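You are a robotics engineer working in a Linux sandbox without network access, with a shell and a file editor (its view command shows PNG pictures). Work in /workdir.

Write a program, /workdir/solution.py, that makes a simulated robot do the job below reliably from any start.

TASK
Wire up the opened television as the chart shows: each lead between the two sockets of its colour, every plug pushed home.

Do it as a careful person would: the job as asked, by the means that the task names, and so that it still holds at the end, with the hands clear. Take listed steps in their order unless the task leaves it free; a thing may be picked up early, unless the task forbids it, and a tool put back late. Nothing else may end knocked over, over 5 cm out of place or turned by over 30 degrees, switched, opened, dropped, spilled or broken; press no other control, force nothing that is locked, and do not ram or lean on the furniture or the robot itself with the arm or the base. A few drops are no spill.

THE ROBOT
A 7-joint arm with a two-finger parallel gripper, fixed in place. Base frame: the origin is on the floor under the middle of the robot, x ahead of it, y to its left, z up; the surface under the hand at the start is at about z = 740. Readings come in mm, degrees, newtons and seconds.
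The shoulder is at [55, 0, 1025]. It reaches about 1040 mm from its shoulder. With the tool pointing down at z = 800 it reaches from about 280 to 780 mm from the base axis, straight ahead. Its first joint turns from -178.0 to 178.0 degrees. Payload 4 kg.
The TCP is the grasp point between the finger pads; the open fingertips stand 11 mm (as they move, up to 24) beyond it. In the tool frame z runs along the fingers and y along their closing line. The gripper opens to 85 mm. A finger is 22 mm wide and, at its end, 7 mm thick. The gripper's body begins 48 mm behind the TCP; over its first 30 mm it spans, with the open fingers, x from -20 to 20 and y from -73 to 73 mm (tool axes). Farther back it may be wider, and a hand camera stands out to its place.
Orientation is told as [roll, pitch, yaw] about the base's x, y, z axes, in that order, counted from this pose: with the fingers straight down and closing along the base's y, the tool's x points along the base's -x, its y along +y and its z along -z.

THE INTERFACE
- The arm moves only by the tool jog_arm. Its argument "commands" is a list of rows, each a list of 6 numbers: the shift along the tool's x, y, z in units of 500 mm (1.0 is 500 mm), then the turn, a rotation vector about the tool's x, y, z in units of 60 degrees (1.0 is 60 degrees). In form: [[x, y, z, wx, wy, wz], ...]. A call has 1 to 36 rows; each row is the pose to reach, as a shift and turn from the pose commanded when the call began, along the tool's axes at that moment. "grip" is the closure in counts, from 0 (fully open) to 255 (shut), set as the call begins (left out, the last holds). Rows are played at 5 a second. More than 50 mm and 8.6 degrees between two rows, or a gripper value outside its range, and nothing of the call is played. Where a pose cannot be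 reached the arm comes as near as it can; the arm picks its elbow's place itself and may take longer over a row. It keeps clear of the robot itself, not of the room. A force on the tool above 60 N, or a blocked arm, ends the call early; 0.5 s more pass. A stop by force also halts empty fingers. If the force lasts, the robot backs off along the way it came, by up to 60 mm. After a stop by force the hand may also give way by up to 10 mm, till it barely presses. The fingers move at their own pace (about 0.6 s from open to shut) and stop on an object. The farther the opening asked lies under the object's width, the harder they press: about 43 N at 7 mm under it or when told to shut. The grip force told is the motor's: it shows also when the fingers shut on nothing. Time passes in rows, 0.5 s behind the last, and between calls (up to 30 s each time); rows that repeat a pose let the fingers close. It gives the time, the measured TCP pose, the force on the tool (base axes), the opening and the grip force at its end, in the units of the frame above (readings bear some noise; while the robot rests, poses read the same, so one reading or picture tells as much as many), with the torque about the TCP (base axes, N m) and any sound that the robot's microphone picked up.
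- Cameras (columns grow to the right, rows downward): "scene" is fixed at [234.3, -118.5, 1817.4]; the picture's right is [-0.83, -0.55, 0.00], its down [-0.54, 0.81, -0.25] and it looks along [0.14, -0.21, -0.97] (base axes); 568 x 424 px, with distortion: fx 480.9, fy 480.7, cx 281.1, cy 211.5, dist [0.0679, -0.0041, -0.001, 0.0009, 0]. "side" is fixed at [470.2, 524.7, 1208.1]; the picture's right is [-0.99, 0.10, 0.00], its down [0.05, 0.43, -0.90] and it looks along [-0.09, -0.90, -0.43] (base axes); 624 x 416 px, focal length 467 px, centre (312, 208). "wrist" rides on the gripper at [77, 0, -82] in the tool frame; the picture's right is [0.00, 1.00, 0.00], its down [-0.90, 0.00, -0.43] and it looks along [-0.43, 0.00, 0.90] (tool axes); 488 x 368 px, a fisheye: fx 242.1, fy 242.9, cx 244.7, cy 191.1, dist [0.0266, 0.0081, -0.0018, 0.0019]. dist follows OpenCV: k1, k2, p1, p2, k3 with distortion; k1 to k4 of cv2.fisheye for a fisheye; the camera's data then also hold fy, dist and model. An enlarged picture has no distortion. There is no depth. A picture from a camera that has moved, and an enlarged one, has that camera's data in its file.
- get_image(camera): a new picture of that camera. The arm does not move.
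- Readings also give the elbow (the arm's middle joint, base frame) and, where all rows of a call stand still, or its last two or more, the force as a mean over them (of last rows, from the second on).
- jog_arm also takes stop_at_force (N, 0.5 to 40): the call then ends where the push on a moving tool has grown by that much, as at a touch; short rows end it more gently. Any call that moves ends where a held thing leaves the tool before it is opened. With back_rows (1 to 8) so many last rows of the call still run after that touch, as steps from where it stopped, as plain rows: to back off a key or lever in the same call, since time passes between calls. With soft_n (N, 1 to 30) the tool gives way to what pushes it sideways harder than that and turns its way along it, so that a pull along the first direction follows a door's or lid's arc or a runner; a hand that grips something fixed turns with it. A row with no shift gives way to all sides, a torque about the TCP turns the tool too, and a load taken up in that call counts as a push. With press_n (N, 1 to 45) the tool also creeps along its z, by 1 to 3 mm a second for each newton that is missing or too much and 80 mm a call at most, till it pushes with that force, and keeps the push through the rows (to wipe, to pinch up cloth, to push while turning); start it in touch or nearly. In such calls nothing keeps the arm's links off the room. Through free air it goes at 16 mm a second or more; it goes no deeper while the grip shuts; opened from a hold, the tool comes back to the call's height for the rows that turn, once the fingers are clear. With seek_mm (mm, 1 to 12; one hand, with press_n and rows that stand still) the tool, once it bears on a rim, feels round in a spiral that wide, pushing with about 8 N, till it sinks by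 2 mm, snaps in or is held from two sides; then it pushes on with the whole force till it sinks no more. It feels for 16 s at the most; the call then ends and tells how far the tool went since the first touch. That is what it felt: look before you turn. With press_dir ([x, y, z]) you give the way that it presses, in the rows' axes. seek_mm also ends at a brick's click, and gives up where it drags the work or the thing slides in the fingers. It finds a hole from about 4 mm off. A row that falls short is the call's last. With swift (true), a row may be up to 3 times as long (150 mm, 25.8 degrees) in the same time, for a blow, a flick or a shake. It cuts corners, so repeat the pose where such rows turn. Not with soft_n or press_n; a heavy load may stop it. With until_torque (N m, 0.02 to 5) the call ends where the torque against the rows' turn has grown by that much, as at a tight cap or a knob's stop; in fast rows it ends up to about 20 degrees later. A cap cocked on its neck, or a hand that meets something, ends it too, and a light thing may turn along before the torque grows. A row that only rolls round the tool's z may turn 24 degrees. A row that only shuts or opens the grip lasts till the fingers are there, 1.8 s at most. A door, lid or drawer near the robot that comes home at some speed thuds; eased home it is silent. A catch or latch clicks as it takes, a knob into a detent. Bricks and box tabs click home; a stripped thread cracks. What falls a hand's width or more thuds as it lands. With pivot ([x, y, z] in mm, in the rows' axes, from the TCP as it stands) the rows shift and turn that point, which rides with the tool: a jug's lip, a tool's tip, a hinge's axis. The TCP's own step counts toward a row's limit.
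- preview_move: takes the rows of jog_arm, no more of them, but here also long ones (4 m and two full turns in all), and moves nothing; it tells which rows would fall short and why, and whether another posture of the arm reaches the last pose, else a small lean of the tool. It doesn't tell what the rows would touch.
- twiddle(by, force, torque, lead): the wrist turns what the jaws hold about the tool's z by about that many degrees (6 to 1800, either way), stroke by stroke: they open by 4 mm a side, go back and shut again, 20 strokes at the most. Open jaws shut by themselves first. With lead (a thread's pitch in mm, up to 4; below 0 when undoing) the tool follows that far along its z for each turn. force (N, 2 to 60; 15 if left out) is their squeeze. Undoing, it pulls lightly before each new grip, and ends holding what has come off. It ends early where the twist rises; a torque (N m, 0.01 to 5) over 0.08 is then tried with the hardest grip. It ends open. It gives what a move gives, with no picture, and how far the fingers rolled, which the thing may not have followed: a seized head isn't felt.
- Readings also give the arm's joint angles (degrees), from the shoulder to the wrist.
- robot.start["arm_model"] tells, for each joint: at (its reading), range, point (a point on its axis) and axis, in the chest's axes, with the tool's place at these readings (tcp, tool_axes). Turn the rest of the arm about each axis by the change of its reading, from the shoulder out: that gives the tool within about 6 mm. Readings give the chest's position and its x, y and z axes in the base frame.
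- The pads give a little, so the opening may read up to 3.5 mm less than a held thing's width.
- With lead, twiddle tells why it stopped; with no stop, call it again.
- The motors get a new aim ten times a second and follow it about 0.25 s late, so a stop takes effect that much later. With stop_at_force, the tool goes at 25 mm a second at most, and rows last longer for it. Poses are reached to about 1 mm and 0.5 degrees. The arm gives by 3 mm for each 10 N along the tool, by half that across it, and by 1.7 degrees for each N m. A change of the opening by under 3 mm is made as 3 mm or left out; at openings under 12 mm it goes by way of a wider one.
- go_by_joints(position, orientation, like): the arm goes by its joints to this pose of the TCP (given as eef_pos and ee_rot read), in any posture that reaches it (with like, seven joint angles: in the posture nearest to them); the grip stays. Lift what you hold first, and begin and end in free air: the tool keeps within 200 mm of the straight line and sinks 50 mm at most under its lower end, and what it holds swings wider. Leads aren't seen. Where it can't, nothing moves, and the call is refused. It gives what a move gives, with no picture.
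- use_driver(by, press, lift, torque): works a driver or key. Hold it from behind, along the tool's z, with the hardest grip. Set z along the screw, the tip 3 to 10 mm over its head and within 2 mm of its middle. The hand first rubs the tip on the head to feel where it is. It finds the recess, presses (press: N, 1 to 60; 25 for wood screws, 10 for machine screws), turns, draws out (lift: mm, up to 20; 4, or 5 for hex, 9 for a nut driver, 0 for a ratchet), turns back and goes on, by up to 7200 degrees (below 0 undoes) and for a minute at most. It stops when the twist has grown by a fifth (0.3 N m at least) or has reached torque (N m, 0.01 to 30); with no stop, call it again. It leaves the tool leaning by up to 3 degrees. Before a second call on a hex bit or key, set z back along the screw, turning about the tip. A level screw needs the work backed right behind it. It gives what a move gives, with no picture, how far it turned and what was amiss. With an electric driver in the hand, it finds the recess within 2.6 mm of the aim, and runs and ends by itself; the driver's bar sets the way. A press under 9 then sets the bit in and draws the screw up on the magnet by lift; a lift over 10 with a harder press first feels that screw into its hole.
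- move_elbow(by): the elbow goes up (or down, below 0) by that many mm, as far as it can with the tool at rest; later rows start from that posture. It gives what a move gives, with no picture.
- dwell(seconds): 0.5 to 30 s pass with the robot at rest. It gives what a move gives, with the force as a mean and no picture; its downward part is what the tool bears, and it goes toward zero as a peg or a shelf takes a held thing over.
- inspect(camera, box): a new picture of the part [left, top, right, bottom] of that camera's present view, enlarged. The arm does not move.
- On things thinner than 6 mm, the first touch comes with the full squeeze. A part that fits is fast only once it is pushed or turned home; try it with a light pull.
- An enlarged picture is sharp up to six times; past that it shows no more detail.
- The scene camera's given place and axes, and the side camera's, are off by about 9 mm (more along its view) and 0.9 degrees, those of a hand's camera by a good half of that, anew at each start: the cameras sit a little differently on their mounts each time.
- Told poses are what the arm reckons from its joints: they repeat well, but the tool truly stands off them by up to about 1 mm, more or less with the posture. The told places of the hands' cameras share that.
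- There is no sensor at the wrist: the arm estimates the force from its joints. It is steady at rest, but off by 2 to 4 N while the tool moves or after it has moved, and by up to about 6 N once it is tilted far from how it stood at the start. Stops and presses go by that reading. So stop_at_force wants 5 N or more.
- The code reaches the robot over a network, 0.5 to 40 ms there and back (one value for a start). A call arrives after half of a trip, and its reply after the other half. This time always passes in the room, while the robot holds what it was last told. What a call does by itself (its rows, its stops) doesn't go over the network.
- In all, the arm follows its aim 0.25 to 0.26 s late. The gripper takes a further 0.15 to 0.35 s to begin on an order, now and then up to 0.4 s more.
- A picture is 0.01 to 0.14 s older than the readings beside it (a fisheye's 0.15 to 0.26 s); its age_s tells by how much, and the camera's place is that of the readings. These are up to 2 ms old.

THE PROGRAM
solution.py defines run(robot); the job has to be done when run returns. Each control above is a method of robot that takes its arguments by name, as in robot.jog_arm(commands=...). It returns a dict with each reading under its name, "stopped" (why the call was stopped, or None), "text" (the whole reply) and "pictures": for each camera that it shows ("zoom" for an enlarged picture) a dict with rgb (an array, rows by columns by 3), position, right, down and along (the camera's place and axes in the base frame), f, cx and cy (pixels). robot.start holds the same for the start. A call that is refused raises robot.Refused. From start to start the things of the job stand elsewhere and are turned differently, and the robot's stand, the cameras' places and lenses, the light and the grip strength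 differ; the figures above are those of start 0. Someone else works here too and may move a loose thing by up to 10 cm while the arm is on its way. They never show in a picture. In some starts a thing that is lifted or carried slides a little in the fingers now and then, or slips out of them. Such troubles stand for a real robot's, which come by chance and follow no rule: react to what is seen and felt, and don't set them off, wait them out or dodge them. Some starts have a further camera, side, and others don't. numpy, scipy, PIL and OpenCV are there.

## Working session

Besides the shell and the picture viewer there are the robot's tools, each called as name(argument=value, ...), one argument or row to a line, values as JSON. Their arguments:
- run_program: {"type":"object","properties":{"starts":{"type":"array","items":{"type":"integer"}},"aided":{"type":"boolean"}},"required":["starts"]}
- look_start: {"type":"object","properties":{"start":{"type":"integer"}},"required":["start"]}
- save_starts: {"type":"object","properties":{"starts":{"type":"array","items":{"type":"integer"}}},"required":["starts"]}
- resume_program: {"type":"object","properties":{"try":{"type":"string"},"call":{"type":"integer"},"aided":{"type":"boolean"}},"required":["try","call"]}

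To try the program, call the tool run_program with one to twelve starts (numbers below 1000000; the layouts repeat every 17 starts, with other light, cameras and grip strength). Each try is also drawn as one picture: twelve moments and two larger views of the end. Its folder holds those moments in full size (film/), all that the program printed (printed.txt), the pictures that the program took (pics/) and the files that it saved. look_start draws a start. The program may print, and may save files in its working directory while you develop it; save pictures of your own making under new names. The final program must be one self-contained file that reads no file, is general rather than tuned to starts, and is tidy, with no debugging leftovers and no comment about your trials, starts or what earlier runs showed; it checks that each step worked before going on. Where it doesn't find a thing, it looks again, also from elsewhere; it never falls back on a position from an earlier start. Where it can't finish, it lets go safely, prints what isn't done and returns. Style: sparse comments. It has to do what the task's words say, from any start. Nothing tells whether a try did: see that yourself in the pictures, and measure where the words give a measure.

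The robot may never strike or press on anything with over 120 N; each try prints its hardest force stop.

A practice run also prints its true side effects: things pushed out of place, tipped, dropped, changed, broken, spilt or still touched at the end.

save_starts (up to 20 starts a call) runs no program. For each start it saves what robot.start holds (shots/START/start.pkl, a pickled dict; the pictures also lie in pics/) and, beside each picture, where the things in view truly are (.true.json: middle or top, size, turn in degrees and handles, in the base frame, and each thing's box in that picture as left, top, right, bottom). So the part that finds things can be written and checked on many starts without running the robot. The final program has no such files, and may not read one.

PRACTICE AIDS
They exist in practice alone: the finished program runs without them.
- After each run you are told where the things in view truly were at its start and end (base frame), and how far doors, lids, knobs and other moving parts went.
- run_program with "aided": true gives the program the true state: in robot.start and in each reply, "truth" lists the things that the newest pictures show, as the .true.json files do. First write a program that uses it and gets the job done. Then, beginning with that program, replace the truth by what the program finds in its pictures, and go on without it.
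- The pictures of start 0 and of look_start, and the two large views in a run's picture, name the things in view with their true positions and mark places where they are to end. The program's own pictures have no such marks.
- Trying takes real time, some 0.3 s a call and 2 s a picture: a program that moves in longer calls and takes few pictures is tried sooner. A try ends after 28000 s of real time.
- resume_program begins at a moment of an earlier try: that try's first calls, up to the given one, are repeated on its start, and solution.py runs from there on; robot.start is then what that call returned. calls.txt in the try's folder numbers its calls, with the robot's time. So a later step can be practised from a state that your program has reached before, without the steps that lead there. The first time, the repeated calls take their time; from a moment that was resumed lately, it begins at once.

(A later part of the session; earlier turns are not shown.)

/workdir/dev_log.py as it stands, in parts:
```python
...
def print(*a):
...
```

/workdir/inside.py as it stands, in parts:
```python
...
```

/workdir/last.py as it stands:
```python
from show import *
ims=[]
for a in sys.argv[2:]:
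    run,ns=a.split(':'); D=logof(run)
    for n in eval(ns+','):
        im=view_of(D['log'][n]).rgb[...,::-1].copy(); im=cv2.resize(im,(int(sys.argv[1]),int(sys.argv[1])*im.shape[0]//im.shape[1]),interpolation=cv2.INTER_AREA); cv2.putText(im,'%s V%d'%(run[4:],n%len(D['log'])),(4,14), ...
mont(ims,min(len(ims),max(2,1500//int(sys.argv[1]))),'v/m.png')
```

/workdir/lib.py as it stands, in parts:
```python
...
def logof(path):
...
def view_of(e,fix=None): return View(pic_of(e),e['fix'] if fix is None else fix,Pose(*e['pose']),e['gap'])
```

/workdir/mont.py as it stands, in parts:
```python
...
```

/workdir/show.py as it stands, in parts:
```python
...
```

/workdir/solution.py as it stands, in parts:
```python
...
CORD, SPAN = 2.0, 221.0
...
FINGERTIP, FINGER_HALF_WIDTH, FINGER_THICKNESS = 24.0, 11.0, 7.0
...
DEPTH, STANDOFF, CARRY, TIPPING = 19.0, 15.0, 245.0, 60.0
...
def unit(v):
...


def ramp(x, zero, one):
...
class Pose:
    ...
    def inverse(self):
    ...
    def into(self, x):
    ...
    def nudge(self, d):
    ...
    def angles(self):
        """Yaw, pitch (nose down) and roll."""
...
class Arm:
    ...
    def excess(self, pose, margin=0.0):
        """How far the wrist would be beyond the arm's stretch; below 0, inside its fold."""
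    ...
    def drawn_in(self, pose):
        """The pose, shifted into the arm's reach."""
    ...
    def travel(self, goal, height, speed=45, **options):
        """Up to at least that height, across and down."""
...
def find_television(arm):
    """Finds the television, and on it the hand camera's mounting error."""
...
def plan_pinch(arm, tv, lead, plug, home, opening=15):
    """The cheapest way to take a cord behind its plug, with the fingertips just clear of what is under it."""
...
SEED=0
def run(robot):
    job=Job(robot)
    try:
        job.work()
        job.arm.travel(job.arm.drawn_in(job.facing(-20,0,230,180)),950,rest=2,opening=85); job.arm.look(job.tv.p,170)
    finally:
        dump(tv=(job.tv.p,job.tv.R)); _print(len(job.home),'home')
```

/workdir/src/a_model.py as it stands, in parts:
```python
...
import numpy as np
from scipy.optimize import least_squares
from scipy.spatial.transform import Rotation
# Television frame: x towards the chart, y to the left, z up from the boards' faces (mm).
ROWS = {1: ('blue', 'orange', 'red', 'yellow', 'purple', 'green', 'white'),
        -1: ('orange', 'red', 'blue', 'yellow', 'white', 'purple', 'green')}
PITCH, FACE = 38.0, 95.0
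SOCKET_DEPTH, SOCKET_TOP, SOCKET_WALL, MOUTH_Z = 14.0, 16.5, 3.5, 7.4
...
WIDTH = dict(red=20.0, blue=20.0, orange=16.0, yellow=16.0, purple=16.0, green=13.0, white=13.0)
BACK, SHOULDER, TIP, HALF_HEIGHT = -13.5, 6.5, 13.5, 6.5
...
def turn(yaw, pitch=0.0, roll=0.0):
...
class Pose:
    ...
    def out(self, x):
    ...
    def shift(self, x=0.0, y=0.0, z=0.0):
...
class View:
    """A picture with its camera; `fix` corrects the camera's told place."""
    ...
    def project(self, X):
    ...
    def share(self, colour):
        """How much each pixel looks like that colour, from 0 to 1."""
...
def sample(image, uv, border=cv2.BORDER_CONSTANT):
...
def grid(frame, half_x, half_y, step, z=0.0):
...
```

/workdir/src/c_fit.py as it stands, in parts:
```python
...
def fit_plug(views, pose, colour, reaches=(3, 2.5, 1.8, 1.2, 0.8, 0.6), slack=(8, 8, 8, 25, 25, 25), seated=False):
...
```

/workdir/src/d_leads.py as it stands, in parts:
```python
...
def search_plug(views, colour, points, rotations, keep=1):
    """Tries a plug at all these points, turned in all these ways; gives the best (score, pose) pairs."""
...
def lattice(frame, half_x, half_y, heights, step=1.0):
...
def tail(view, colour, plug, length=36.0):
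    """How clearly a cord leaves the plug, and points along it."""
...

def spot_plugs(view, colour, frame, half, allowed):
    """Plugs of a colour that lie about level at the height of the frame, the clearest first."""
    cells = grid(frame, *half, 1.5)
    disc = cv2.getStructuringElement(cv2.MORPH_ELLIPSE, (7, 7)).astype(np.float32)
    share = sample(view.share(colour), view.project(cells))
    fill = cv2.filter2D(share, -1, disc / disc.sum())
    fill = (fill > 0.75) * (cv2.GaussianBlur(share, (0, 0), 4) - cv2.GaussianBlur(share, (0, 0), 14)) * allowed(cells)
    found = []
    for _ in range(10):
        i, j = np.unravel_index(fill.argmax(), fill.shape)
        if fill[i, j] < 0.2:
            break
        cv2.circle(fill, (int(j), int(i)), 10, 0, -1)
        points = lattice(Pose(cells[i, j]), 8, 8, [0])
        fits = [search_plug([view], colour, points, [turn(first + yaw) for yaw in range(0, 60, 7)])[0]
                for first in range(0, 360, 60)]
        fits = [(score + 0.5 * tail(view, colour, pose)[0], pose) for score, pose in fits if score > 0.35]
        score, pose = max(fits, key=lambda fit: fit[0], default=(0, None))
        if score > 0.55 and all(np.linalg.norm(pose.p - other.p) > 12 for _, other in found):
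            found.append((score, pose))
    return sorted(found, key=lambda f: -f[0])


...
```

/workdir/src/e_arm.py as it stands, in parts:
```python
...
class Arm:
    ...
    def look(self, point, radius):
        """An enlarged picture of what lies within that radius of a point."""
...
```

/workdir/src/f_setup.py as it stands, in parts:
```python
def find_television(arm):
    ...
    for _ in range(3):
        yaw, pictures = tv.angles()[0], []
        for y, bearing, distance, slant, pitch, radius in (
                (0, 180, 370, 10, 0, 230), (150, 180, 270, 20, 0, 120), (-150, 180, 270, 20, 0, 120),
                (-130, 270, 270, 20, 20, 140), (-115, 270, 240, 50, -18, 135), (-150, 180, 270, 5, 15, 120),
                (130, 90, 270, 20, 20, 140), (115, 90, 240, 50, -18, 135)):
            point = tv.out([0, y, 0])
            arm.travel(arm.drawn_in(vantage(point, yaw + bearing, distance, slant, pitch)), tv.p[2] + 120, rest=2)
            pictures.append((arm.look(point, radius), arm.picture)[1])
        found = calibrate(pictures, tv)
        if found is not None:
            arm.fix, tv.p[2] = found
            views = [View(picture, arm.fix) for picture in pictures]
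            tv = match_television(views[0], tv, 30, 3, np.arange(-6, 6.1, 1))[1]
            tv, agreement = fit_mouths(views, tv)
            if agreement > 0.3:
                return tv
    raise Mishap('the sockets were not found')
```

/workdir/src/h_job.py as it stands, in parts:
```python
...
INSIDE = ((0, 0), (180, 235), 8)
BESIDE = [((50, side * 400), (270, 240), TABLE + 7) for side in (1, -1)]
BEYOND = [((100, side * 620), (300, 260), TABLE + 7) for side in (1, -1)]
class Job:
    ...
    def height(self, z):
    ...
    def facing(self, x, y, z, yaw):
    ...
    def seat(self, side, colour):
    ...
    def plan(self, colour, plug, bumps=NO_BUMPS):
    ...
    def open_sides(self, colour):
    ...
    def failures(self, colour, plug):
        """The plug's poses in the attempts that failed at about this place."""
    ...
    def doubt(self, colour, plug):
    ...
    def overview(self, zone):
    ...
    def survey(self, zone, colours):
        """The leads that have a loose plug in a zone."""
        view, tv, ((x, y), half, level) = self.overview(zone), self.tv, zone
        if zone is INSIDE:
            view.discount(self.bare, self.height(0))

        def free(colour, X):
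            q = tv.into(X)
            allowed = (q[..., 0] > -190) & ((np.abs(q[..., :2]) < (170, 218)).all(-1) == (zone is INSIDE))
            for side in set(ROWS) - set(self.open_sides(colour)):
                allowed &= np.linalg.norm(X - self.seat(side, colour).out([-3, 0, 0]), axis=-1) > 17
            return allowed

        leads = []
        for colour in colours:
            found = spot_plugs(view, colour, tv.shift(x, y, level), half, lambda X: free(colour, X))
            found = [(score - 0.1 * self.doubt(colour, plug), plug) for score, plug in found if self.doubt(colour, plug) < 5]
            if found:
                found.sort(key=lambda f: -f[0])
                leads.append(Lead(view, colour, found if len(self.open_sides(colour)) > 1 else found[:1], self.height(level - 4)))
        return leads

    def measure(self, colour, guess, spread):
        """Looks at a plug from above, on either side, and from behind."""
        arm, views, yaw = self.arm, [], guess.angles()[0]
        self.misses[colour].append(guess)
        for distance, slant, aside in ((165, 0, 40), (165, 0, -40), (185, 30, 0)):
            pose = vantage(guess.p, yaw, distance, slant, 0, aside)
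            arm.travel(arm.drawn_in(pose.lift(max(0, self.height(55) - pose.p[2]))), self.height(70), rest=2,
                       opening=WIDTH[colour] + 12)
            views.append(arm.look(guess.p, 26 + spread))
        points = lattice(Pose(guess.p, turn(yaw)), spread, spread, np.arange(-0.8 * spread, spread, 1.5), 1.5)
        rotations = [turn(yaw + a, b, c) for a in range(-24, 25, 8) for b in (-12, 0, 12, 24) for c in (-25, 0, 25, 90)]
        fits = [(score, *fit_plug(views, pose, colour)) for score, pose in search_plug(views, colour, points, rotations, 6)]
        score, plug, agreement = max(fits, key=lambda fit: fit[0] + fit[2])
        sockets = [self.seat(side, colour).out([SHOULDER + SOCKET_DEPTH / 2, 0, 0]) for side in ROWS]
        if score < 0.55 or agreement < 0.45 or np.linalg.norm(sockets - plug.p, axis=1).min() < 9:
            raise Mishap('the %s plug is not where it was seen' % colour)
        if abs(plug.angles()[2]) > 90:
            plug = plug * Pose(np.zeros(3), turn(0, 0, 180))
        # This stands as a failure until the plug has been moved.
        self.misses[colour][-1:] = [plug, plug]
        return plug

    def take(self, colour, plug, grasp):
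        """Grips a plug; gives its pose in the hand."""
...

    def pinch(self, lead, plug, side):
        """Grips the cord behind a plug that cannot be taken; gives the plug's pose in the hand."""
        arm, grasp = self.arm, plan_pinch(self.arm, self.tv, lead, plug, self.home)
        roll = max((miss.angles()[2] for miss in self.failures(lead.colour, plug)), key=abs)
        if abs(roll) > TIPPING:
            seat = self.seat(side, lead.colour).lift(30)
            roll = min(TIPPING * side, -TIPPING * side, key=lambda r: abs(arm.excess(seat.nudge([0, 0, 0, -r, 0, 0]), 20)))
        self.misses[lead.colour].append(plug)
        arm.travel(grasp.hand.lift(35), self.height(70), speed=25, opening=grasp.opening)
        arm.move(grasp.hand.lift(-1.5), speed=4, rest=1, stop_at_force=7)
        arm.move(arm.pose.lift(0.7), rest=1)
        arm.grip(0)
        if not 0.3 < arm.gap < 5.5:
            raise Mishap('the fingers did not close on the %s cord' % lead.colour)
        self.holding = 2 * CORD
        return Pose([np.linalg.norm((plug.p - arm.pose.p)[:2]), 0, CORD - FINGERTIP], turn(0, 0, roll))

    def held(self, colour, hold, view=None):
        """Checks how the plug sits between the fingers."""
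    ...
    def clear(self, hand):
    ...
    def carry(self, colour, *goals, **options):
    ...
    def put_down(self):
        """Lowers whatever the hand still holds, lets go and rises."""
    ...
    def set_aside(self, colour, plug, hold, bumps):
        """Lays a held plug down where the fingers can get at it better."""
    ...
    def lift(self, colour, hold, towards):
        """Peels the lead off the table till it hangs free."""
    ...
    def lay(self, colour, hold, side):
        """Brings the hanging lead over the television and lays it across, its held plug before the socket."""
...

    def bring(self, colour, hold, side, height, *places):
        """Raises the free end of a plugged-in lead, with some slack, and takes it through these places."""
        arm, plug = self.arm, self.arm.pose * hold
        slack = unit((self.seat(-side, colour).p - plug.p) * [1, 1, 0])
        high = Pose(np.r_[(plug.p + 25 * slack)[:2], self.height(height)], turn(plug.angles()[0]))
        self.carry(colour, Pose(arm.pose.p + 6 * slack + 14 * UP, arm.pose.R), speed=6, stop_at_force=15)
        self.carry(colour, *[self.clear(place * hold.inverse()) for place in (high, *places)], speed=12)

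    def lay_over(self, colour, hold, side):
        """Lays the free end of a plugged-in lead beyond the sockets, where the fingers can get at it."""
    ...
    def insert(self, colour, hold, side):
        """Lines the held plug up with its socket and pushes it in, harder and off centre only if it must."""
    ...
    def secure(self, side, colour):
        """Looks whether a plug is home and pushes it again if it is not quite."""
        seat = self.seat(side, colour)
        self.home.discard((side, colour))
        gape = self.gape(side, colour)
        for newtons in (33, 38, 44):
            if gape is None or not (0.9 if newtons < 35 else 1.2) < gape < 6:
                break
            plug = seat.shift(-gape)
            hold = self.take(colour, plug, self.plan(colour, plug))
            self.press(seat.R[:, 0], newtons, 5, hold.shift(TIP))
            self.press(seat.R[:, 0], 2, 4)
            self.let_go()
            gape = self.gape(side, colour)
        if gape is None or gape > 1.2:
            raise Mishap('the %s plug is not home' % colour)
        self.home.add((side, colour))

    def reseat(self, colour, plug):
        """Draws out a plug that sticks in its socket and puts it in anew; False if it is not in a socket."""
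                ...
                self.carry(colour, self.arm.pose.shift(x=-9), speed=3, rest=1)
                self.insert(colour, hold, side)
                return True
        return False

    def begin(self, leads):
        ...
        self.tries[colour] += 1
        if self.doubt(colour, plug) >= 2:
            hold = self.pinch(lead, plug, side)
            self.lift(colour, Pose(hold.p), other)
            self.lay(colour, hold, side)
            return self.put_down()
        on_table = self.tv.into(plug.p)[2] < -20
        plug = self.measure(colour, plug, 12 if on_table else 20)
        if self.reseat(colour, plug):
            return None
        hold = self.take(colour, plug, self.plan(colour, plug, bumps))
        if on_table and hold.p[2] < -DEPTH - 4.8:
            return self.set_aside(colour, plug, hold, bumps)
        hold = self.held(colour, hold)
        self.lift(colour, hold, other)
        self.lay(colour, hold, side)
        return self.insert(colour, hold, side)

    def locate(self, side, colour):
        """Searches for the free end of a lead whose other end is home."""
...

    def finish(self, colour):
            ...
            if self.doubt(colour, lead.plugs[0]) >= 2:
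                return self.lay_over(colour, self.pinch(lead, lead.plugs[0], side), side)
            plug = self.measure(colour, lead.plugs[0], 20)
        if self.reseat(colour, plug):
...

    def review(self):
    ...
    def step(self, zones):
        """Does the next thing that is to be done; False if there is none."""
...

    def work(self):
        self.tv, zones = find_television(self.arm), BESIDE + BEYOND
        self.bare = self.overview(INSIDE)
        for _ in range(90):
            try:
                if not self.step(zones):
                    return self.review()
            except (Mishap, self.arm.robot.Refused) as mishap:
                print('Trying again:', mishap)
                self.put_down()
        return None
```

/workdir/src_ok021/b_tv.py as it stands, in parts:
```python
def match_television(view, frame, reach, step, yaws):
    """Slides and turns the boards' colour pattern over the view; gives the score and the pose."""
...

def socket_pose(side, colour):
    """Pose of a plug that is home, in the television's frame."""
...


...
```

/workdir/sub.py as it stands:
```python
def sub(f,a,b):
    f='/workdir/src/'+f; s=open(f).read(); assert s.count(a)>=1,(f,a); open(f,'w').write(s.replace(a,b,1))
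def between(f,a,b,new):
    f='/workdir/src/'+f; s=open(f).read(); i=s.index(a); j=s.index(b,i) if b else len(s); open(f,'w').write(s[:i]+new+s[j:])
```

```bash
cd /workdir; cp -r src src_ok025; head -20 lib.py; python3 - <<'EOF'
from sub import *
sub('a_model.py',"""ROWS = {1: ('blue', 'orange', 'red', 'yellow', 'purple', 'green', 'white'),
        -1: ('orange', 'red', 'blue', 'yellow', 'white', 'purple', 'green')}
""","""# The colours of the left and the right row of sockets, from the far end on, are read from a picture.
ROWS = {1: [], -1: []}
""")
sub('a_model.py',"import least_squares","import least_squares, linear_sum_assignment")
between('b_tv.py',"def socket_pose",None,'''def read_rows(view, tv):
    """Reads which socket has which colour; False if that is not clear."""
    for side in ROWS:
        tops = [view.project(grid(tv.shift((3 - k) * PITCH, side * (FACE + SOCKET_DEPTH / 2)), 6, 3, 1, SOCKET_TOP))
                for k in range(len(WIDTH))]
        shares = np.array([[sample(view.share(colour), top).mean() for colour in WIDTH] for top in tops])
        places, colours = linear_sum_assignment(-shares)
        if np.sort(shares[places, colours])[1] < 0.3:
            return False
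        ROWS[side] = [list(WIDTH)[k] for k in colours]
    return True


def socket_pose(side, colour):
    """Pose of a plug that is home, in the television's frame."""
    return Pose([(3 - ROWS[side].index(colour)) * PITCH, side * (FACE - SHOULDER), MOUTH_Z], turn(90 * side))


SOCKETS = list(itertools.product(ROWS, WIDTH))


''')
sub('f_setup.py',"""        if found is not None:
            arm.fix, tv.p[2] = found
            views = [View(picture, arm.fix) for picture in pictures]
            tv = match_television(views[0], tv, 30, 3, np.arange(-6, 6.1, 1))[1]
            tv, agreement""","""        if found is None:
            continue
        arm.fix, tv.p[2] = found
        views = [View(picture, arm.fix) for picture in pictures]
        tv = match_television(views[0], tv, 30, 3, np.arange(-6, 6.1, 1))[1]
        if read_rows(views[0], tv):
            tv, agreement""")
sub('f_setup.py',"""            pictures.append((arm.look(point, radius), arm.picture)[1])
""","""            arm.look(point, radius)
            pictures.append(arm.picture)
""")
EOF
cat src/f_setup.py | tail -22
```

```text
import glob, pickle, time, json, sys
exec(''.join(open(f).read() for f in sorted(glob.glob('/workdir/src/[a-y]_*.py'))))
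from mont import mont
np.set_printoptions(precision=2,suppress=True,linewidth=150)
def overlay(v,E,z=2,half=None):
    uv=v.project(E[:,:3]); im=v.rgb[...,::-1]
    if half:
        c=np.round(uv.mean(0)).astype(int); half=int(half*v.scale(E[0,:3])); z=180/half
        M=np.array([[z,0,-(c[0]-half)*z],[0,z,-(c[1]-half)*z]]); im=cv2.warpAffine(im,M,(360,360),flags=cv2.INTER_CUBIC); q=uv*z+M[:,2]
    else:
        im=cv2.resize(im,None,fx=z,fy=z,interpolation=cv2.INTER_CUBIC); q=(uv+0.5)*z-0.5
    for p,k in zip(q,E[:,9]): cv2.circle(im,tuple(np.round(p*16).astype(int)),14,[(0,255,0),(255,255,0),(255,0,255)][int(k)],-1,cv2.LINE_AA,4)
    return im
def load(run): return pickle.load(open(glob.glob(f'/workdir/runs/{run}*/log.pkl')[0],'rb'))
def hand_of(pose): return Pose(pose[0],Rotation.from_euler('xyz',pose[1],degrees=True).as_matrix())
def logof(path):
    return pickle.load(open(glob.glob(f'/workdir/runs/{path}/log.pkl')[0],'rb'))
def pic_of(e):
    p=dict(e['pic'])
    if p['rgb'].ndim<3: p['rgb']=cv2.imdecode(p['rgb'],1)
        yaw, pictures = tv.angles()[0], []
        for y, bearing, distance, slant, pitch, radius in (
                (0, 180, 370, 10, 0, 230), (150, 180, 270, 20, 0, 120), (-150, 180, 270, 20, 0, 120),
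                (-130, 270, 270, 20, 20, 140), (-115, 270, 240, 50, -18, 135), (-150, 180, 270, 5, 15, 120),
                (130, 90, 270, 20, 20, 140), (115, 90, 240, 50, -18, 135)):
            point = tv.out([0, y, 0])
            arm.travel(arm.drawn_in(vantage(point, yaw + bearing, distance, slant, pitch)), tv.p[2] + 120, rest=2)
            arm.look(point, radius)
            pictures.append(arm.picture)
        found = calibrate(pictures, tv)
        if found is None:
            continue
        arm.fix, tv.p[2] = found
        views = [View(picture, arm.fix) for picture in pictures]
        tv = match_television(views[0], tv, 30, 3, np.arange(-6, 6.1, 1))[1]
        if read_rows(views[0], tv):
            tv, agreement = fit_mouths(views, tv)
            if agreement > 0.3:
                return tv
    raise Mishap('the sockets were not found')
```

```bash
cd /workdir; cat >> lib.py <<'EOF'
ROWS.update({1: ['blue', 'orange', 'red', 'yellow', 'purple', 'green', 'white'], -1: ['orange', 'red', 'blue', 'yellow', 'white', 'purple', 'green']})
EOF
cat measpics.py; nproc; cat > t23.py <<'EOF'
from show import *
from multiprocessing import Pool
cv2.setNumThreads(1)
def one(run):
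    D=logof(run); L=D['log']; out=[]; i=0
    T=[l for l in open(f'runs/{run}/log.txt') if '> measure' in l]
    ns=[]
    while i<len(L)-2:
        if L[i]['tag']=='measure' and all(L[i+k]['tag']=='measure' and np.allclose(L[i+k]['point'],L[i]['point']) for k in (1,2)): ns.append(i); i+=3
        else: i+=1
    if len(ns)!=len(T): return ['%s mismatch %d %d'%(run,len(ns),len(T))]
    import re
    for n,l in zip(ns,T):
        m=re.search(r'measure +(\w+) P\((.*)\|(.*)\) (\d+)',l); colour=m[1]; p=np.array(m[2].split(),float); yaw=float(m[3].split()[0]); spread=int(m[4])
        views=[view_of(L[n+k]) for k in range(3)]
        points = lattice(Pose(p, turn(yaw)), spread, spread, np.arange(-0.8 * spread, spread, 1.5), 1.5)
        res=[]
        for y in (yaw,yaw+180):
            rotations = [turn(y + a, b, c) for a in range(-24, 25, 8) for b in (-12, 0, 12, 24) for c in (-25, 0, 25, 90)]
            fits = [(score, *fit_plug(views, pose, colour)) for score, pose in search_plug(views, colour, points, rotations, 6)]
            score, plug, agreement = max(fits, key=lambda fit: fit[0] + fit[2]); res+=[score,agreement]
        out.append('%s V%d %s %.2f %.2f | %.2f %.2f  margin %.2f'%(run,n,colour,*res,res[0]+res[1]-res[2]-res[3]))
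    return out
if __name__=='__main__':
    t=time.time()
    with Pool(4) as P_: 
        for o in P_.map(one,sys.argv[1:],1): print('\n'.join(o))
    print(time.time()-t)
EOF
python3 t23.py 025_start3 025_start6 023_start0 024_start7 > v/t23.txt; wc -l v/t23.txt; sort -k10 -n v/t23.txt | head -40; tail -1 v/t23.txt
```

```text
from show import *
ims=[]
for a in sys.argv[1:]:
  run,col,ns=a.split(':'); D=logof(run)
  R=[c for c in D['calls'] if c[0]=='measure' and c[1][1]==col]
  for n in eval(ns+','):
    pt=D['log'][n]['point']; hit=[c for c in R if np.linalg.norm(c[1][2][1]-pt)<0.01]
    for k in range(3):
        v=view_of(D['log'][n+k])
        if hit: plug=P(hit[0][2]); im=overlay(v,moved(plug,plug_edges(plug.into(v.cam.p),col)),half=40)
        else: im=cv2.resize(v.rgb[...,::-1],(360,360),interpolation=cv2.INTER_AREA)
        cv2.putText(im,'%s V%d'%(run[4:],n+k),(4,14),0,.5,(0,255,255)); ims.append(im)
mont(ims,6 if len(ims)>9 else 3,'v/m.png',260 if len(ims)>9 else 380)
2
126 v/t23.txt
023_start0 V17 purple 0.71 0.38 | 1.04 0.77  margin -0.71
023_start0 V48 green 0.41 0.44 | 0.73 0.73  margin -0.60
025_start6 V147 blue 0.48 0.28 | 0.55 0.30  margin -0.09
025_start6 V143 blue 0.46 0.26 | 0.54 0.25  margin -0.07
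025_start6 V160 blue 0.46 0.27 | 0.50 0.28  margin -0.06
024_start7 V50 red 0.23 0.19 | 0.24 0.21  margin -0.03
025_start3 V199 blue 0.11 0.19 | 0.19 0.14  margin -0.03
025_start6 V164 blue 0.47 0.26 | 0.55 0.22  margin -0.03
025_start6 V251 orange 0.12 0.21 | 0.18 0.15  margin -0.00
116.51045274734497
024_start7 V163 blue 0.26 0.35 | 0.29 0.30  margin 0.02
025_start6 V221 red 0.10 0.18 | 0.12 0.15  margin 0.02
025_start6 V156 blue 0.23 0.25 | 0.21 0.24  margin 0.03
025_start6 V139 blue 0.22 0.30 | 0.21 0.25  margin 0.05
025_start3 V108 blue 0.20 0.28 | 0.20 0.21  margin 0.07
025_start3 V125 blue 0.21 0.30 | 0.19 0.23  margin 0.09
025_start6 V214 blue 0.22 0.26 | 0.19 0.21  margin 0.09
025_start3 V133 blue 0.50 0.24 | 0.37 0.27  margin 0.10
025_start3 V129 blue 0.50 0.28 | 0.38 0.29  margin 0.11
025_start3 V116 blue 0.51 0.26 | 0.38 0.25  margin 0.14
025_start3 V112 blue 0.48 0.27 | 0.37 0.23  margin 0.15
025_start6 V233 blue 0.52 0.26 | 0.39 0.23  margin 0.17
025_start6 V218 blue 0.46 0.41 | 0.43 0.25  margin 0.19
024_start7 V131 white 0.79 0.47 | 0.48 0.32  margin 0.45
025_start3 V207 blue 0.96 0.73 | 0.84 0.38  margin 0.47
024_start7 V136 white 0.82 0.50 | 0.48 0.36  margin 0.48
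025_start6 V99 red 1.01 0.63 | 0.71 0.40  margin 0.53
023_start0 V166 blue 0.91 0.72 | 0.72 0.37  margin 0.54
024_start7 V126 white 0.69 0.49 | 0.37 0.27  margin 0.55
023_start0 V28 purple 1.02 0.80 | 0.83 0.41  margin 0.57
025_start3 V50 purple 1.02 0.81 | 0.86 0.38  margin 0.58
025_start6 V104 red 0.93 0.86 | 0.79 0.42  margin 0.58
025_start6 V118 red 0.97 0.72 | 0.72 0.39  margin 0.58
023_start0 V100 red 0.99 0.64 | 0.70 0.34  margin 0.59
024_start7 V167 blue 0.80 0.81 | 0.47 0.55  margin 0.59
024_start7 V30 purple 0.83 0.74 | 0.62 0.36  margin 0.59
025_start3 V103 blue 0.99 0.68 | 0.68 0.40  margin 0.59
023_start0 V174 blue 0.48 0.76 | 0.44 0.21  margin 0.60
025_start6 V108 red 0.94 0.79 | 0.71 0.42  margin 0.60
023_start0 V157 blue 0.91 0.73 | 0.73 0.30  margin 0.61
116.51045274734497
```

```bash
cd /workdir; python3 last.py 370 025_start6:138,139,143,147 025_start6:155,156,160,164 025_start3:107,108,112,116; grep -n "blue" runs/025_start6/log.txt | grep -v "fit_\|held\|press" | cut -c1-190 | head -60
```

```text
2:   38 #23 > survey  [[0, 0], [180, 235], 8] [red, blue, orange, yellow, purple, green, white]
4:   39 #25 > survey  [[50, 400], [270, 240], -29.50] [red, blue, orange, yellow, purple, green, white]
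12:   53 #35 > survey  [[0, 0], [180, 235], 8] [red, blue, yellow, purple, green, white, orange]
14:   56 #37 > survey  [[50, 400], [270, 240], -29.50] [red, blue, yellow, purple, green, white, orange]
22:   71 #48 > survey  [[0, 0], [180, 235], 8] [red, blue, yellow, green, white, orange, purple]
24:   75 #50 > survey  [[50, 400], [270, 240], -29.50] [red, blue, yellow, green, white, orange, purple]
78:  175 #119 > survey  [[0, 0], [180, 235], 8] [red, blue, yellow, white, orange, purple]
80:  180 #122 > survey  [[50, 400], [270, 240], -29.50] [red, blue, yellow, white, orange, purple]
138:  293 #198 > survey  [[0, 0], [180, 235], 8] [red, blue, yellow, white, orange]
140:  298 #201 > survey  [[50, 400], [270, 240], -29.50] [red, blue, yellow, white, orange]
148:  313 #212 > survey  [[0, 0], [180, 235], 8] [blue, yellow, white, red, orange]
150:  317 #215 > survey  [[50, 400], [270, 240], -29.50] [blue, yellow, white, red, orange]
191:  391 #268 > survey  [[0, 0], [180, 235], 8] [blue, yellow, white, red]
193:  396 #271 > survey  [[50, 400], [270, 240], -29.50] [blue, yellow, white, red]
204:  430 #285 > survey  [[0, 0], [180, 235], 8] [blue, yellow, white, red]
214:  444 #296 > survey  [[0, 0], [180, 235], 8] [blue, yellow, white, red]
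216:  448 #299 > survey  [[50, 400], [270, 240], -29.50] [blue, yellow, white, red]
226:  464 #310 > survey  [[0, 0], [180, 235], 8] [blue, yellow, white, red]
237:  496 #324 > survey  [[0, 0], [180, 235], 8] [blue, yellow, white, red]
247:  511 #335 > survey  [[0, 0], [180, 235], 8] [blue, yellow, white, red]
258:  543 #349 > survey  [[0, 0], [180, 235], 8] [blue, yellow, white, red]
268:  558 #360 > survey  [[0, 0], [180, 235], 8] [blue, yellow, white, red]
277:  586 #374 > survey  [[0, 0], [180, 235], 8] [blue, yellow, white, red]
287:  606 #388 > survey  [[0, 0], [180, 235], 8] [blue, yellow, white, red]
296:  626 #401 > survey  [[0, 0], [180, 235], 8] [blue, yellow, white, red]
305:  655 #415 > survey  [[0, 0], [180, 235], 8] [blue, yellow, white, red]
315:  671 #426 > survey  [[0, 0], [180, 235], 8] [blue, yellow, white, red]
326:  708 #440 > survey  [[0, 0], [180, 235], 8] [blue, yellow, white, red]
349:  750 #468 > survey  [[0, 0], [180, 235], 8] [blue, yellow, white]
351:  754 #470 > survey  [[50, 400], [270, 240], -29.50] [blue, yellow, white]
353:  758 #473 > survey  [[50, -400], [270, 240], -29.50] [blue, yellow, white]
354:  763 #475    survey -> [L(blue cov0.0 cl2.04 [[528.0, -357.0], [310.0, -351.0]]), L(yellow cov0.0 cl1.96 [[554.0, -239.0], [340.0, -282.0]]), L(white cov0.0 cl2.00 [[494.0, -314.0], [27
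355:  763 #475 > begin  [L(blue cov0.0 cl2.04 [[528.0, -357.0], [310.0, -351.0]]), L(yellow cov0.0 cl1.96 [[554.0, -239.0], [340.0, -282.0]]), L(white cov0.0 cl2.00 [[494.0, -314.0], [275.0,
356:  763 #475 > measure  blue P(309.61 -351.26 747.03|176.0 0.0 0.0) 12
358:  769 #481 > take  blue P(307.75 -351.41 746.29|178.4 -1.3 1.1) G(1.1 P(315.71 -351.24 765.95|178.4 -1.3 1.1) o32)
362:  774 #485 > lift  blue P(7.24 0.70 -19.76|0.0 1.4 -0.0) [ 528.11 -357.21  747.02]
363:  779 #487 > lay  blue P(7.24 0.70 -19.76|0.0 1.4 -0.0) 1
364:  787 #489 > insert  blue P(7.24 0.70 -19.76|0.0 1.4 -0.0) 1
372:  799 #498 > secure  1 blue
374:  800 #500    gape  1 blue -> 0.15 
375:  800 #500 > finish  blue
376:  800 #500 > measure  blue P(513.56 -133.21 793.51|-90.0 -0.0 -0.0) 20
378:  810 #507 DROP turn blue 1
379:  810 #507 > locate  -1 blue
380:  810 #507 > survey  [[0, 0], [180, 235], 8] [blue]
381:  814 #510    survey -> [L(blue cov0.0 cl1.18 [[517.0, -135.0]])] 
382:  814 #510    locate -> L(blue cov0.0 cl1.18 [[517.0, -135.0]]) 
383:  814 #510 > pinch  L(blue cov0.0 cl1.18 [[517.0, -135.0]]) P(517.06 -135.21 784.51|-92.0 0.0 0.0) -1
386:  823 #514 > lay_over  blue P(67.62 0.00 -22.00|0.0 0.0 60.0) -1
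387:  823 #514 > bring  blue P(67.62 0.00 -22.00|0.0 0.0 60.0) -1 50 P(513.55 -115.21 826.51|-90.0 -0.0 -0.0) P(513.56 -129.21 801.51|-90.0 -0.0 -0.0)
388:  828 #516 MISHAP bring the blue lead was lost or caught on the way gap 0.5
389:  828 #516 PRINT Trying again: the blue lead was lost or caught on the way
391:  832 #519 > finish  blue
392:  832 #519 > measure  blue P(513.56 -133.21 793.51|-90.0 -0.0 -0.0) 20
393:  842 #528 MISHAP measure the blue plug is not where it was seen gap 32.0
394:  842 #528 > locate  -1 blue
395:  842 #528 > survey  [[0, 0], [180, 235], 8] [blue]
396:  846 #530    survey -> [L(blue cov0.0 cl0.78 [[549.0, -101.0]])] 
397:  846 #530    locate -> L(blue cov0.0 cl0.78 [[549.0, -101.0]]) 
398:  846 #530 > measure  blue P(548.55 -101.20 784.51|81.0 0.0 0.0) 20
```

View /workdir/v/m.png

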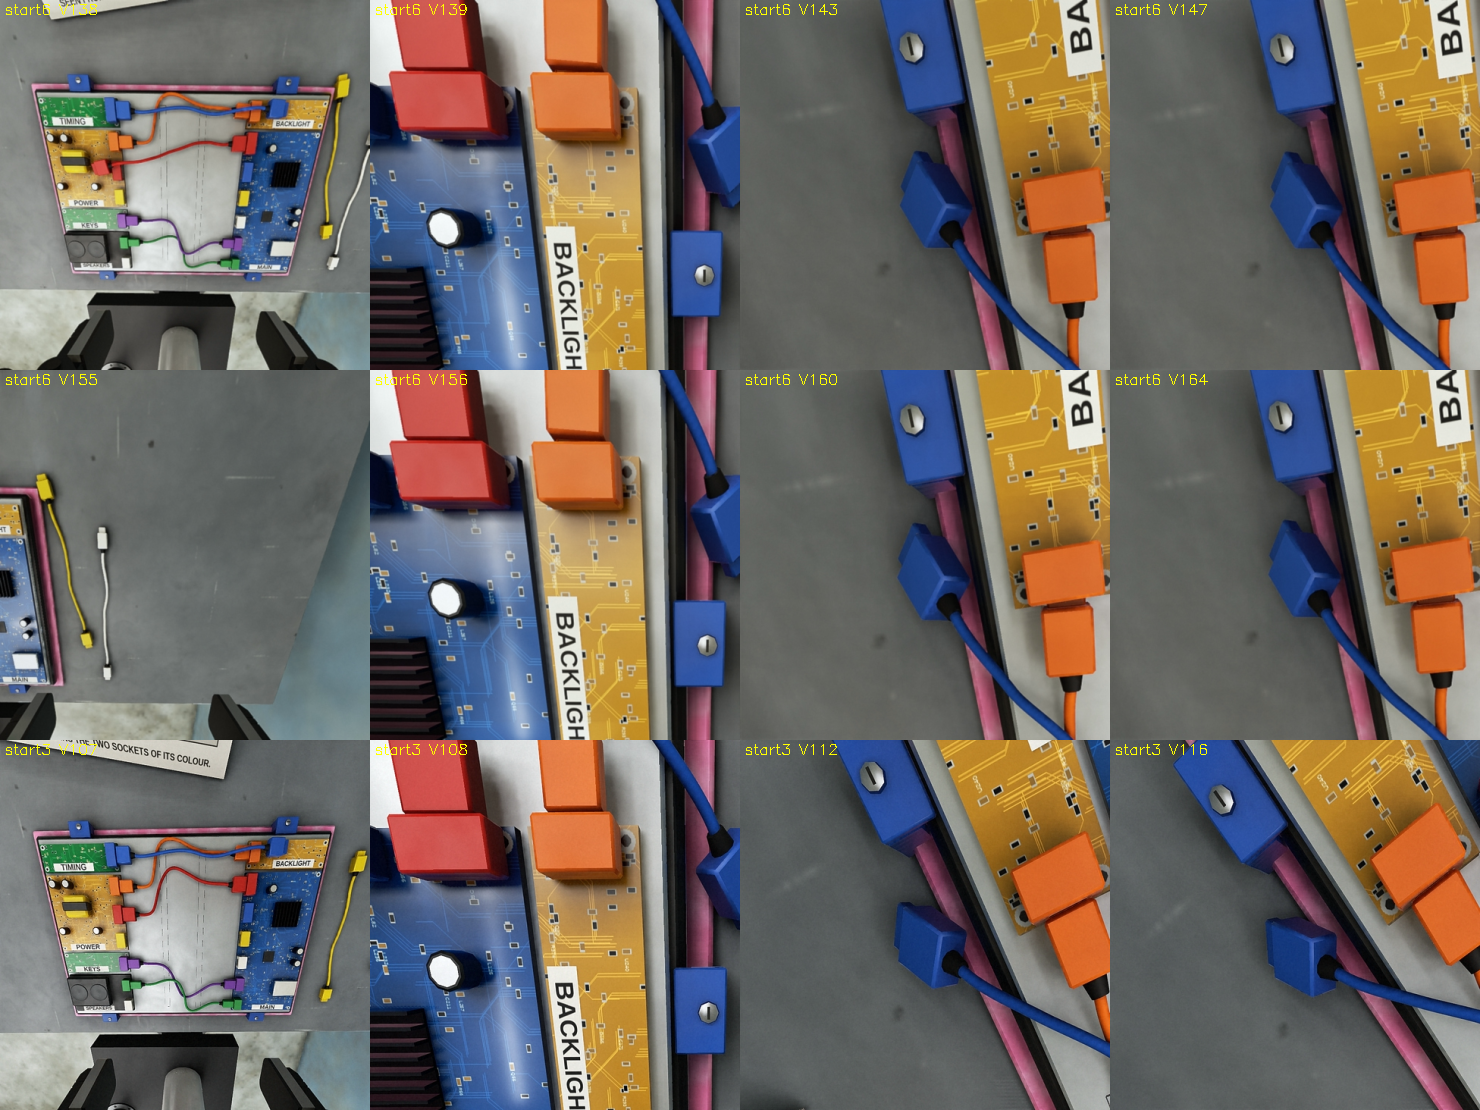

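```bash
cd /workdir; cat t21.py; python3 - <<'EOF'
from sub import *
sub('d_leads.py','''def spot_plugs(view, colour, frame, half, allowed):
    """Plugs of a colour that lie about level at the height of the frame, the clearest first."""
''','''def outwards(plug, anchor):
    """How well a plug points away from its lead's other end; it has to if that is far off."""
    way = (plug.p - anchor) * [1, 1, 0]
    return min(unit(way) @ plug.R[:, 0] - 0.3, 0) * ramp(np.linalg.norm(way), 100, 180)


def spot_plugs(view, colour, frame, half, allowed, anchors):
    """Plugs of a colour that lie about level at the height of the frame, the clearest first."""
''')
sub('d_leads.py','''        fits = [(score + 0.5 * tail(view, colour, pose)[0], pose) for score, pose in fits if score > 0.35]
''','''        fits = [(score + 0.5 * tail(view, colour, pose)[0] + 0.4 * sum(outwards(pose, a) for a in anchors), pose)
                for score, pose in fits if score > 0.35]
''')
between('h_job.py',"        def free(colour, X):","            found = [(score - 0.1",'''        def free(X):
            q = tv.into(X)
            allowed = (q[..., 0] > -190) & ((np.abs(q[..., :2]) < (170, 218)).all(-1) == (zone is INSIDE))
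            return np.all([allowed] + [np.linalg.norm(X - anchor, axis=-1) > 17 for anchor in anchors], 0)

        leads = []
        for colour in colours:
            anchors = [self.seat(side, colour).out([-3, 0, 0]) for side in ROWS if (side, colour) in self.home]
            found = spot_plugs(view, colour, tv.shift(x, y, level), half, free, anchors)
''')
sub('h_job.py',"found if len(self.open_sides(colour)) > 1 else found[:1]","found[:1] if anchors else found")
sub('h_job.py','''        rotations = [turn(yaw + a, b, c) for a in range(-24, 25, 8) for b in (-12, 0, 12, 24) for c in (-25, 0, 25, 90)]
        fits = [(score, *fit_plug(views, pose, colour)) for score, pose in search_plug(views, colour, points, rotations, 6)]
''','''        tilts, fits = list(itertools.product(range(-24, 25, 8), (-12, 0, 12, 24), (-25, 0, 25, 90))), []
        for heading in (yaw, yaw + 180):
            found = search_plug(views, colour, points, [turn(heading + a, b, c) for a, b, c in tilts], 6)
            fits += [(score, *fit_plug(views, pose, colour)) for score, pose in found]
''')
between('h_job.py',"    def pinch(self","        self.misses[lead.colour].append(plug)",'''    def pinch(self, lead, plug):
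        """Grips the cord behind a plug that cannot be taken; gives the plug's place in the hand."""
        arm, grasp = self.arm, plan_pinch(self.arm, self.tv, lead, plug, self.home)
''')
sub('h_job.py',"0, CORD - FINGERTIP], turn(0, 0, roll))","0, CORD - FINGERTIP])")
sub('h_job.py','''    def bring(self''','''    def move_in(self, lead, plug, other, side):
        """Carries a lead into the television by its cord, and rolls a plug that lay askew or on its side flat."""
        roll = max((miss.angles()[2] for miss in self.failures(lead.colour, plug)), key=abs)
        hold = self.pinch(lead, plug)
        self.lift(lead.colour, hold, other)
        self.lay(lead.colour, hold, side)
        hands = [self.clear((self.arm.pose * hold).nudge([0, 0, 0, -angle, 0, 0]) * hold.inverse())
                 for angle in ((TIPPING * side, -TIPPING * side) if abs(roll) > TIPPING else (roll,))]
        self.carry(lead.colour, min(hands, key=lambda hand: abs(self.arm.excess(hand, 20))), speed=12)
        self.put_down()

    def bring(self''')
between('h_job.py',"        if self.doubt(colour, plug) >= 2:","    def locate",'''        if self.doubt(colour, plug) >= 2:
            self.move_in(lead, plug, other, side)
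            return
        on_table = self.tv.into(plug.p)[2] < -20
        plug = self.measure(colour, plug, 12 if on_table else 20)
        if self.reseat(colour, plug):
            return
        hold = self.take(colour, plug, self.plan(colour, plug, bumps))
        if on_table and hold.p[2] < -DEPTH - 4.8:
            self.set_aside(colour, plug, hold, bumps)
            return
        hold = self.held(colour, hold)
        self.lift(colour, hold, other)
        self.lay(colour, hold, side)
        self.insert(colour, hold, side)

''')
sub('h_job.py','''                return self.lay_over(colour, self.pinch(lead, lead.plugs[0], side), side)
''','''                self.lay_over(colour, self.pinch(lead, lead.plugs[0]), side)
                return
''')
sub('h_job.py','''            return None
        hold = self.take(colour, plug, self.plan(colour, plug))
        try:''','''            return
        hold = self.take(colour, plug, self.plan(colour, plug))
        try:''')
sub('h_job.py',"            return self.insert(colour, hold, side)\n        except","            self.insert(colour, hold, side)\n        except")
between('h_job.py',"    def work(self)",None,'''    def work(self):
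        self.tv, zones = find_television(self.arm), BESIDE + BEYOND
        self.bare = self.overview(INSIDE)
        for _ in range(90):
            try:
                if not self.step(zones):
                    self.review()
                    return
            except (Mishap, self.arm.robot.Refused) as mishap:
                print('Trying again:', mishap)
                self.put_down()

    def withdraw(self):
        if self.holding:
            self.put_down()
        if self.tv:
            self.arm.travel(self.arm.drawn_in(self.facing(-50, 0, 300, 180)), self.height(170), opening=85)


''')
open('src/z_run.py','w').write('''def run(robot):
    job = Job(robot)
    for stage in (job.work, job.withdraw):
        try:
            stage()
        except (Mishap, robot.Refused) as mishap:
            print('Stopped:', mishap)
    missing = ['%s %s' % ('left' if side > 0 else 'right', colour) for side, colour in SOCKETS
               if (side, colour) not in job.home]
    print('Not done, no plug is home in these sockets: ' + ', '.join(missing) if missing else 'All 14 plugs are home.')
''')
EOF
./build.sh; python3 -m pyflakes solution.py 2>&1 | head; awk 'length>120' solution.py | wc -l
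```

```text
from inside import *
for run in sys.argv[1:]:
    D,tv,ns=inside_views(run); bare=view_of(D['log'][ns[0]]); homes=[]; home=set(); 
    for c in D['calls']:
        pass
    job=Job.__new__(Job); job.tv=tv; job.bare=bare; job.misses=collections.defaultdict(list)
    T=open(f'runs/{run}/log.txt').read().splitlines(); k=0; import re
    for l in T:
        m=re.search(r'gape +(-?1) (\w+) -> (\S+)',l)
        if m: (home.add if m[3]!='None' and float(m[3])<1.2 else home.discard)((int(m[1]),m[2]))
        m=re.search(r'> survey +\[\[0, 0\].*\[(.*)\]$',l)
        if m:
            k+=1; job.home=home; job.overview=lambda z:view_of(D['log'][ns[k]]); t=time.time()
            L=job.survey(INSIDE,m[1].split(', '))
            if L: print(run,l.split()[0],'V%d'%ns[k],'%.1fs'%(time.time()-t),[(x.colour,round(float(x.clarity),2),[(*np.round(tv.into(p.p)[:2]).astype(int).tolist(),int(wrap(p.angles()[0]-tv.angles()[0]))) for p in x.plugs]) for x in L])
python3.13: No module named pyflakes
7
```

```bash
cd /workdir; python3 t21.py 025_start3 025_start6 | grep blue | cut -c1-150; awk 'length>120' solution.py
```

```text
025_start3 492 V106 0.3s [('blue', 1.45, [(115, -135, -91)])]
025_start3 508 V107 0.3s [('blue', 1.44, [(120, -134, -91)])]
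025_start3 541 V111 0.3s [('blue', 0.68, [(149, -95, -31)])]
025_start3 556 V115 0.3s [('blue', 0.66, [(149, -95, -31)])]
025_start3 571 V119 0.3s [('blue', 0.68, [(149, -94, -31)])]
025_start3 587 V120 0.3s [('blue', 0.67, [(149, -95, -31)])]
025_start3 603 V121 0.3s [('blue', 0.67, [(149, -95, -31)])]
025_start3 619 V122 0.3s [('blue', 0.68, [(149, -94, -31)])]
025_start3 639 V128 0.3s [('blue', 0.69, [(149, -94, -31)])]
025_start3 655 V132 0.3s [('blue', 0.68, [(149, -94, -31)])]
025_start3 671 V136 0.3s [('blue', 0.71, [(149, -95, -38)])]
025_start3 947 V202 0.3s [('blue', 1.38, [(143, 83, 42)])]
025_start3 963 V206 0.3s [('blue', 1.37, [(143, 83, 42)])]
025_start6 810 V138 0.3s [('blue', 1.38, [(118, -134, -92)])]
025_start6 842 V142 0.3s [('blue', 0.64, [(147, -98, -46)])]
025_start6 856 V146 0.3s [('blue', 0.65, [(147, -99, -46)])]
025_start6 870 V150 0.3s [('blue', 0.65, [(147, -99, -46)])]
025_start6 885 V151 0.3s [('blue', 0.64, [(147, -99, -46)])]
025_start6 900 V152 0.3s [('blue', 0.63, [(147, -98, -46)])]
025_start6 916 V153 0.3s [('blue', 0.65, [(147, -99, -46)])]
025_start6 936 V159 0.3s [('blue', 0.65, [(147, -98, -46)])]
025_start6 952 V163 0.3s [('blue', 0.66, [(147, -99, -46)])]
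025_start6 965 V167 0.3s [('blue', 0.64, [(147, -99, -46)])]
025_start6 980 V168 0.3s [('blue', 1.0, [(153, -107, -64)])]
025_start6 1193 V210 0.3s [('blue', 0.61, [(152, -99, -46)])]
025_start6 1210 V211 0.3s [('blue', 0.6, [(152, -98, -46)])]
025_start6 1232 V217 0.3s [('blue', 1.09, [(157, -106, -60)])]
025_start6 1287 V232 0.3s [('blue', 0.61, [(152, -99, -46)])]
025_start6 1302 V236 0.3s [('blue', 1.03, [(157, -105, -64)])]
        fresh = ramp(np.maximum(change.max(-1), np.ptp(change, axis=-1) + 0.5 * np.minimum(change.max(-1), 0)), 0.06, 0.16)
    E = box_edges(eye, (SHOULDER, -half, -MOUTH_Z), (SHOULDER + SOCKET_DEPTH, half, SOCKET_TOP - MOUTH_Z), BEVEL, (1, 8, 1))
                    pose = last.nudge(np.r_[gap.p, Rotation.from_matrix(gap.R).as_rotvec(degrees=True)] / np.ceil(excess))
        R = arm.leaned(Pose(plug.p, turn(yaw, np.clip(pitch, -20, 30), np.clip(roll, -25, 25) + tilt)).shift(-ahead, 0, DEPTH)).R
            found = [(score - 0.1 * self.doubt(colour, plug), plug) for score, plug in found if self.doubt(colour, plug) < 5]
            rocks = ((0, -2, 0), (2, -2, 1), (0, 0, 1.5), (-2, 1, 0), (0, 0, -1.5), (2, -2, -1), (-2, -2, 0), (0, -1, 0))
                options.append((cost + 2 * self.tries[lead.colour] + 10 * self.doubt(lead.colour, plug), lead, k, bumps))
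```

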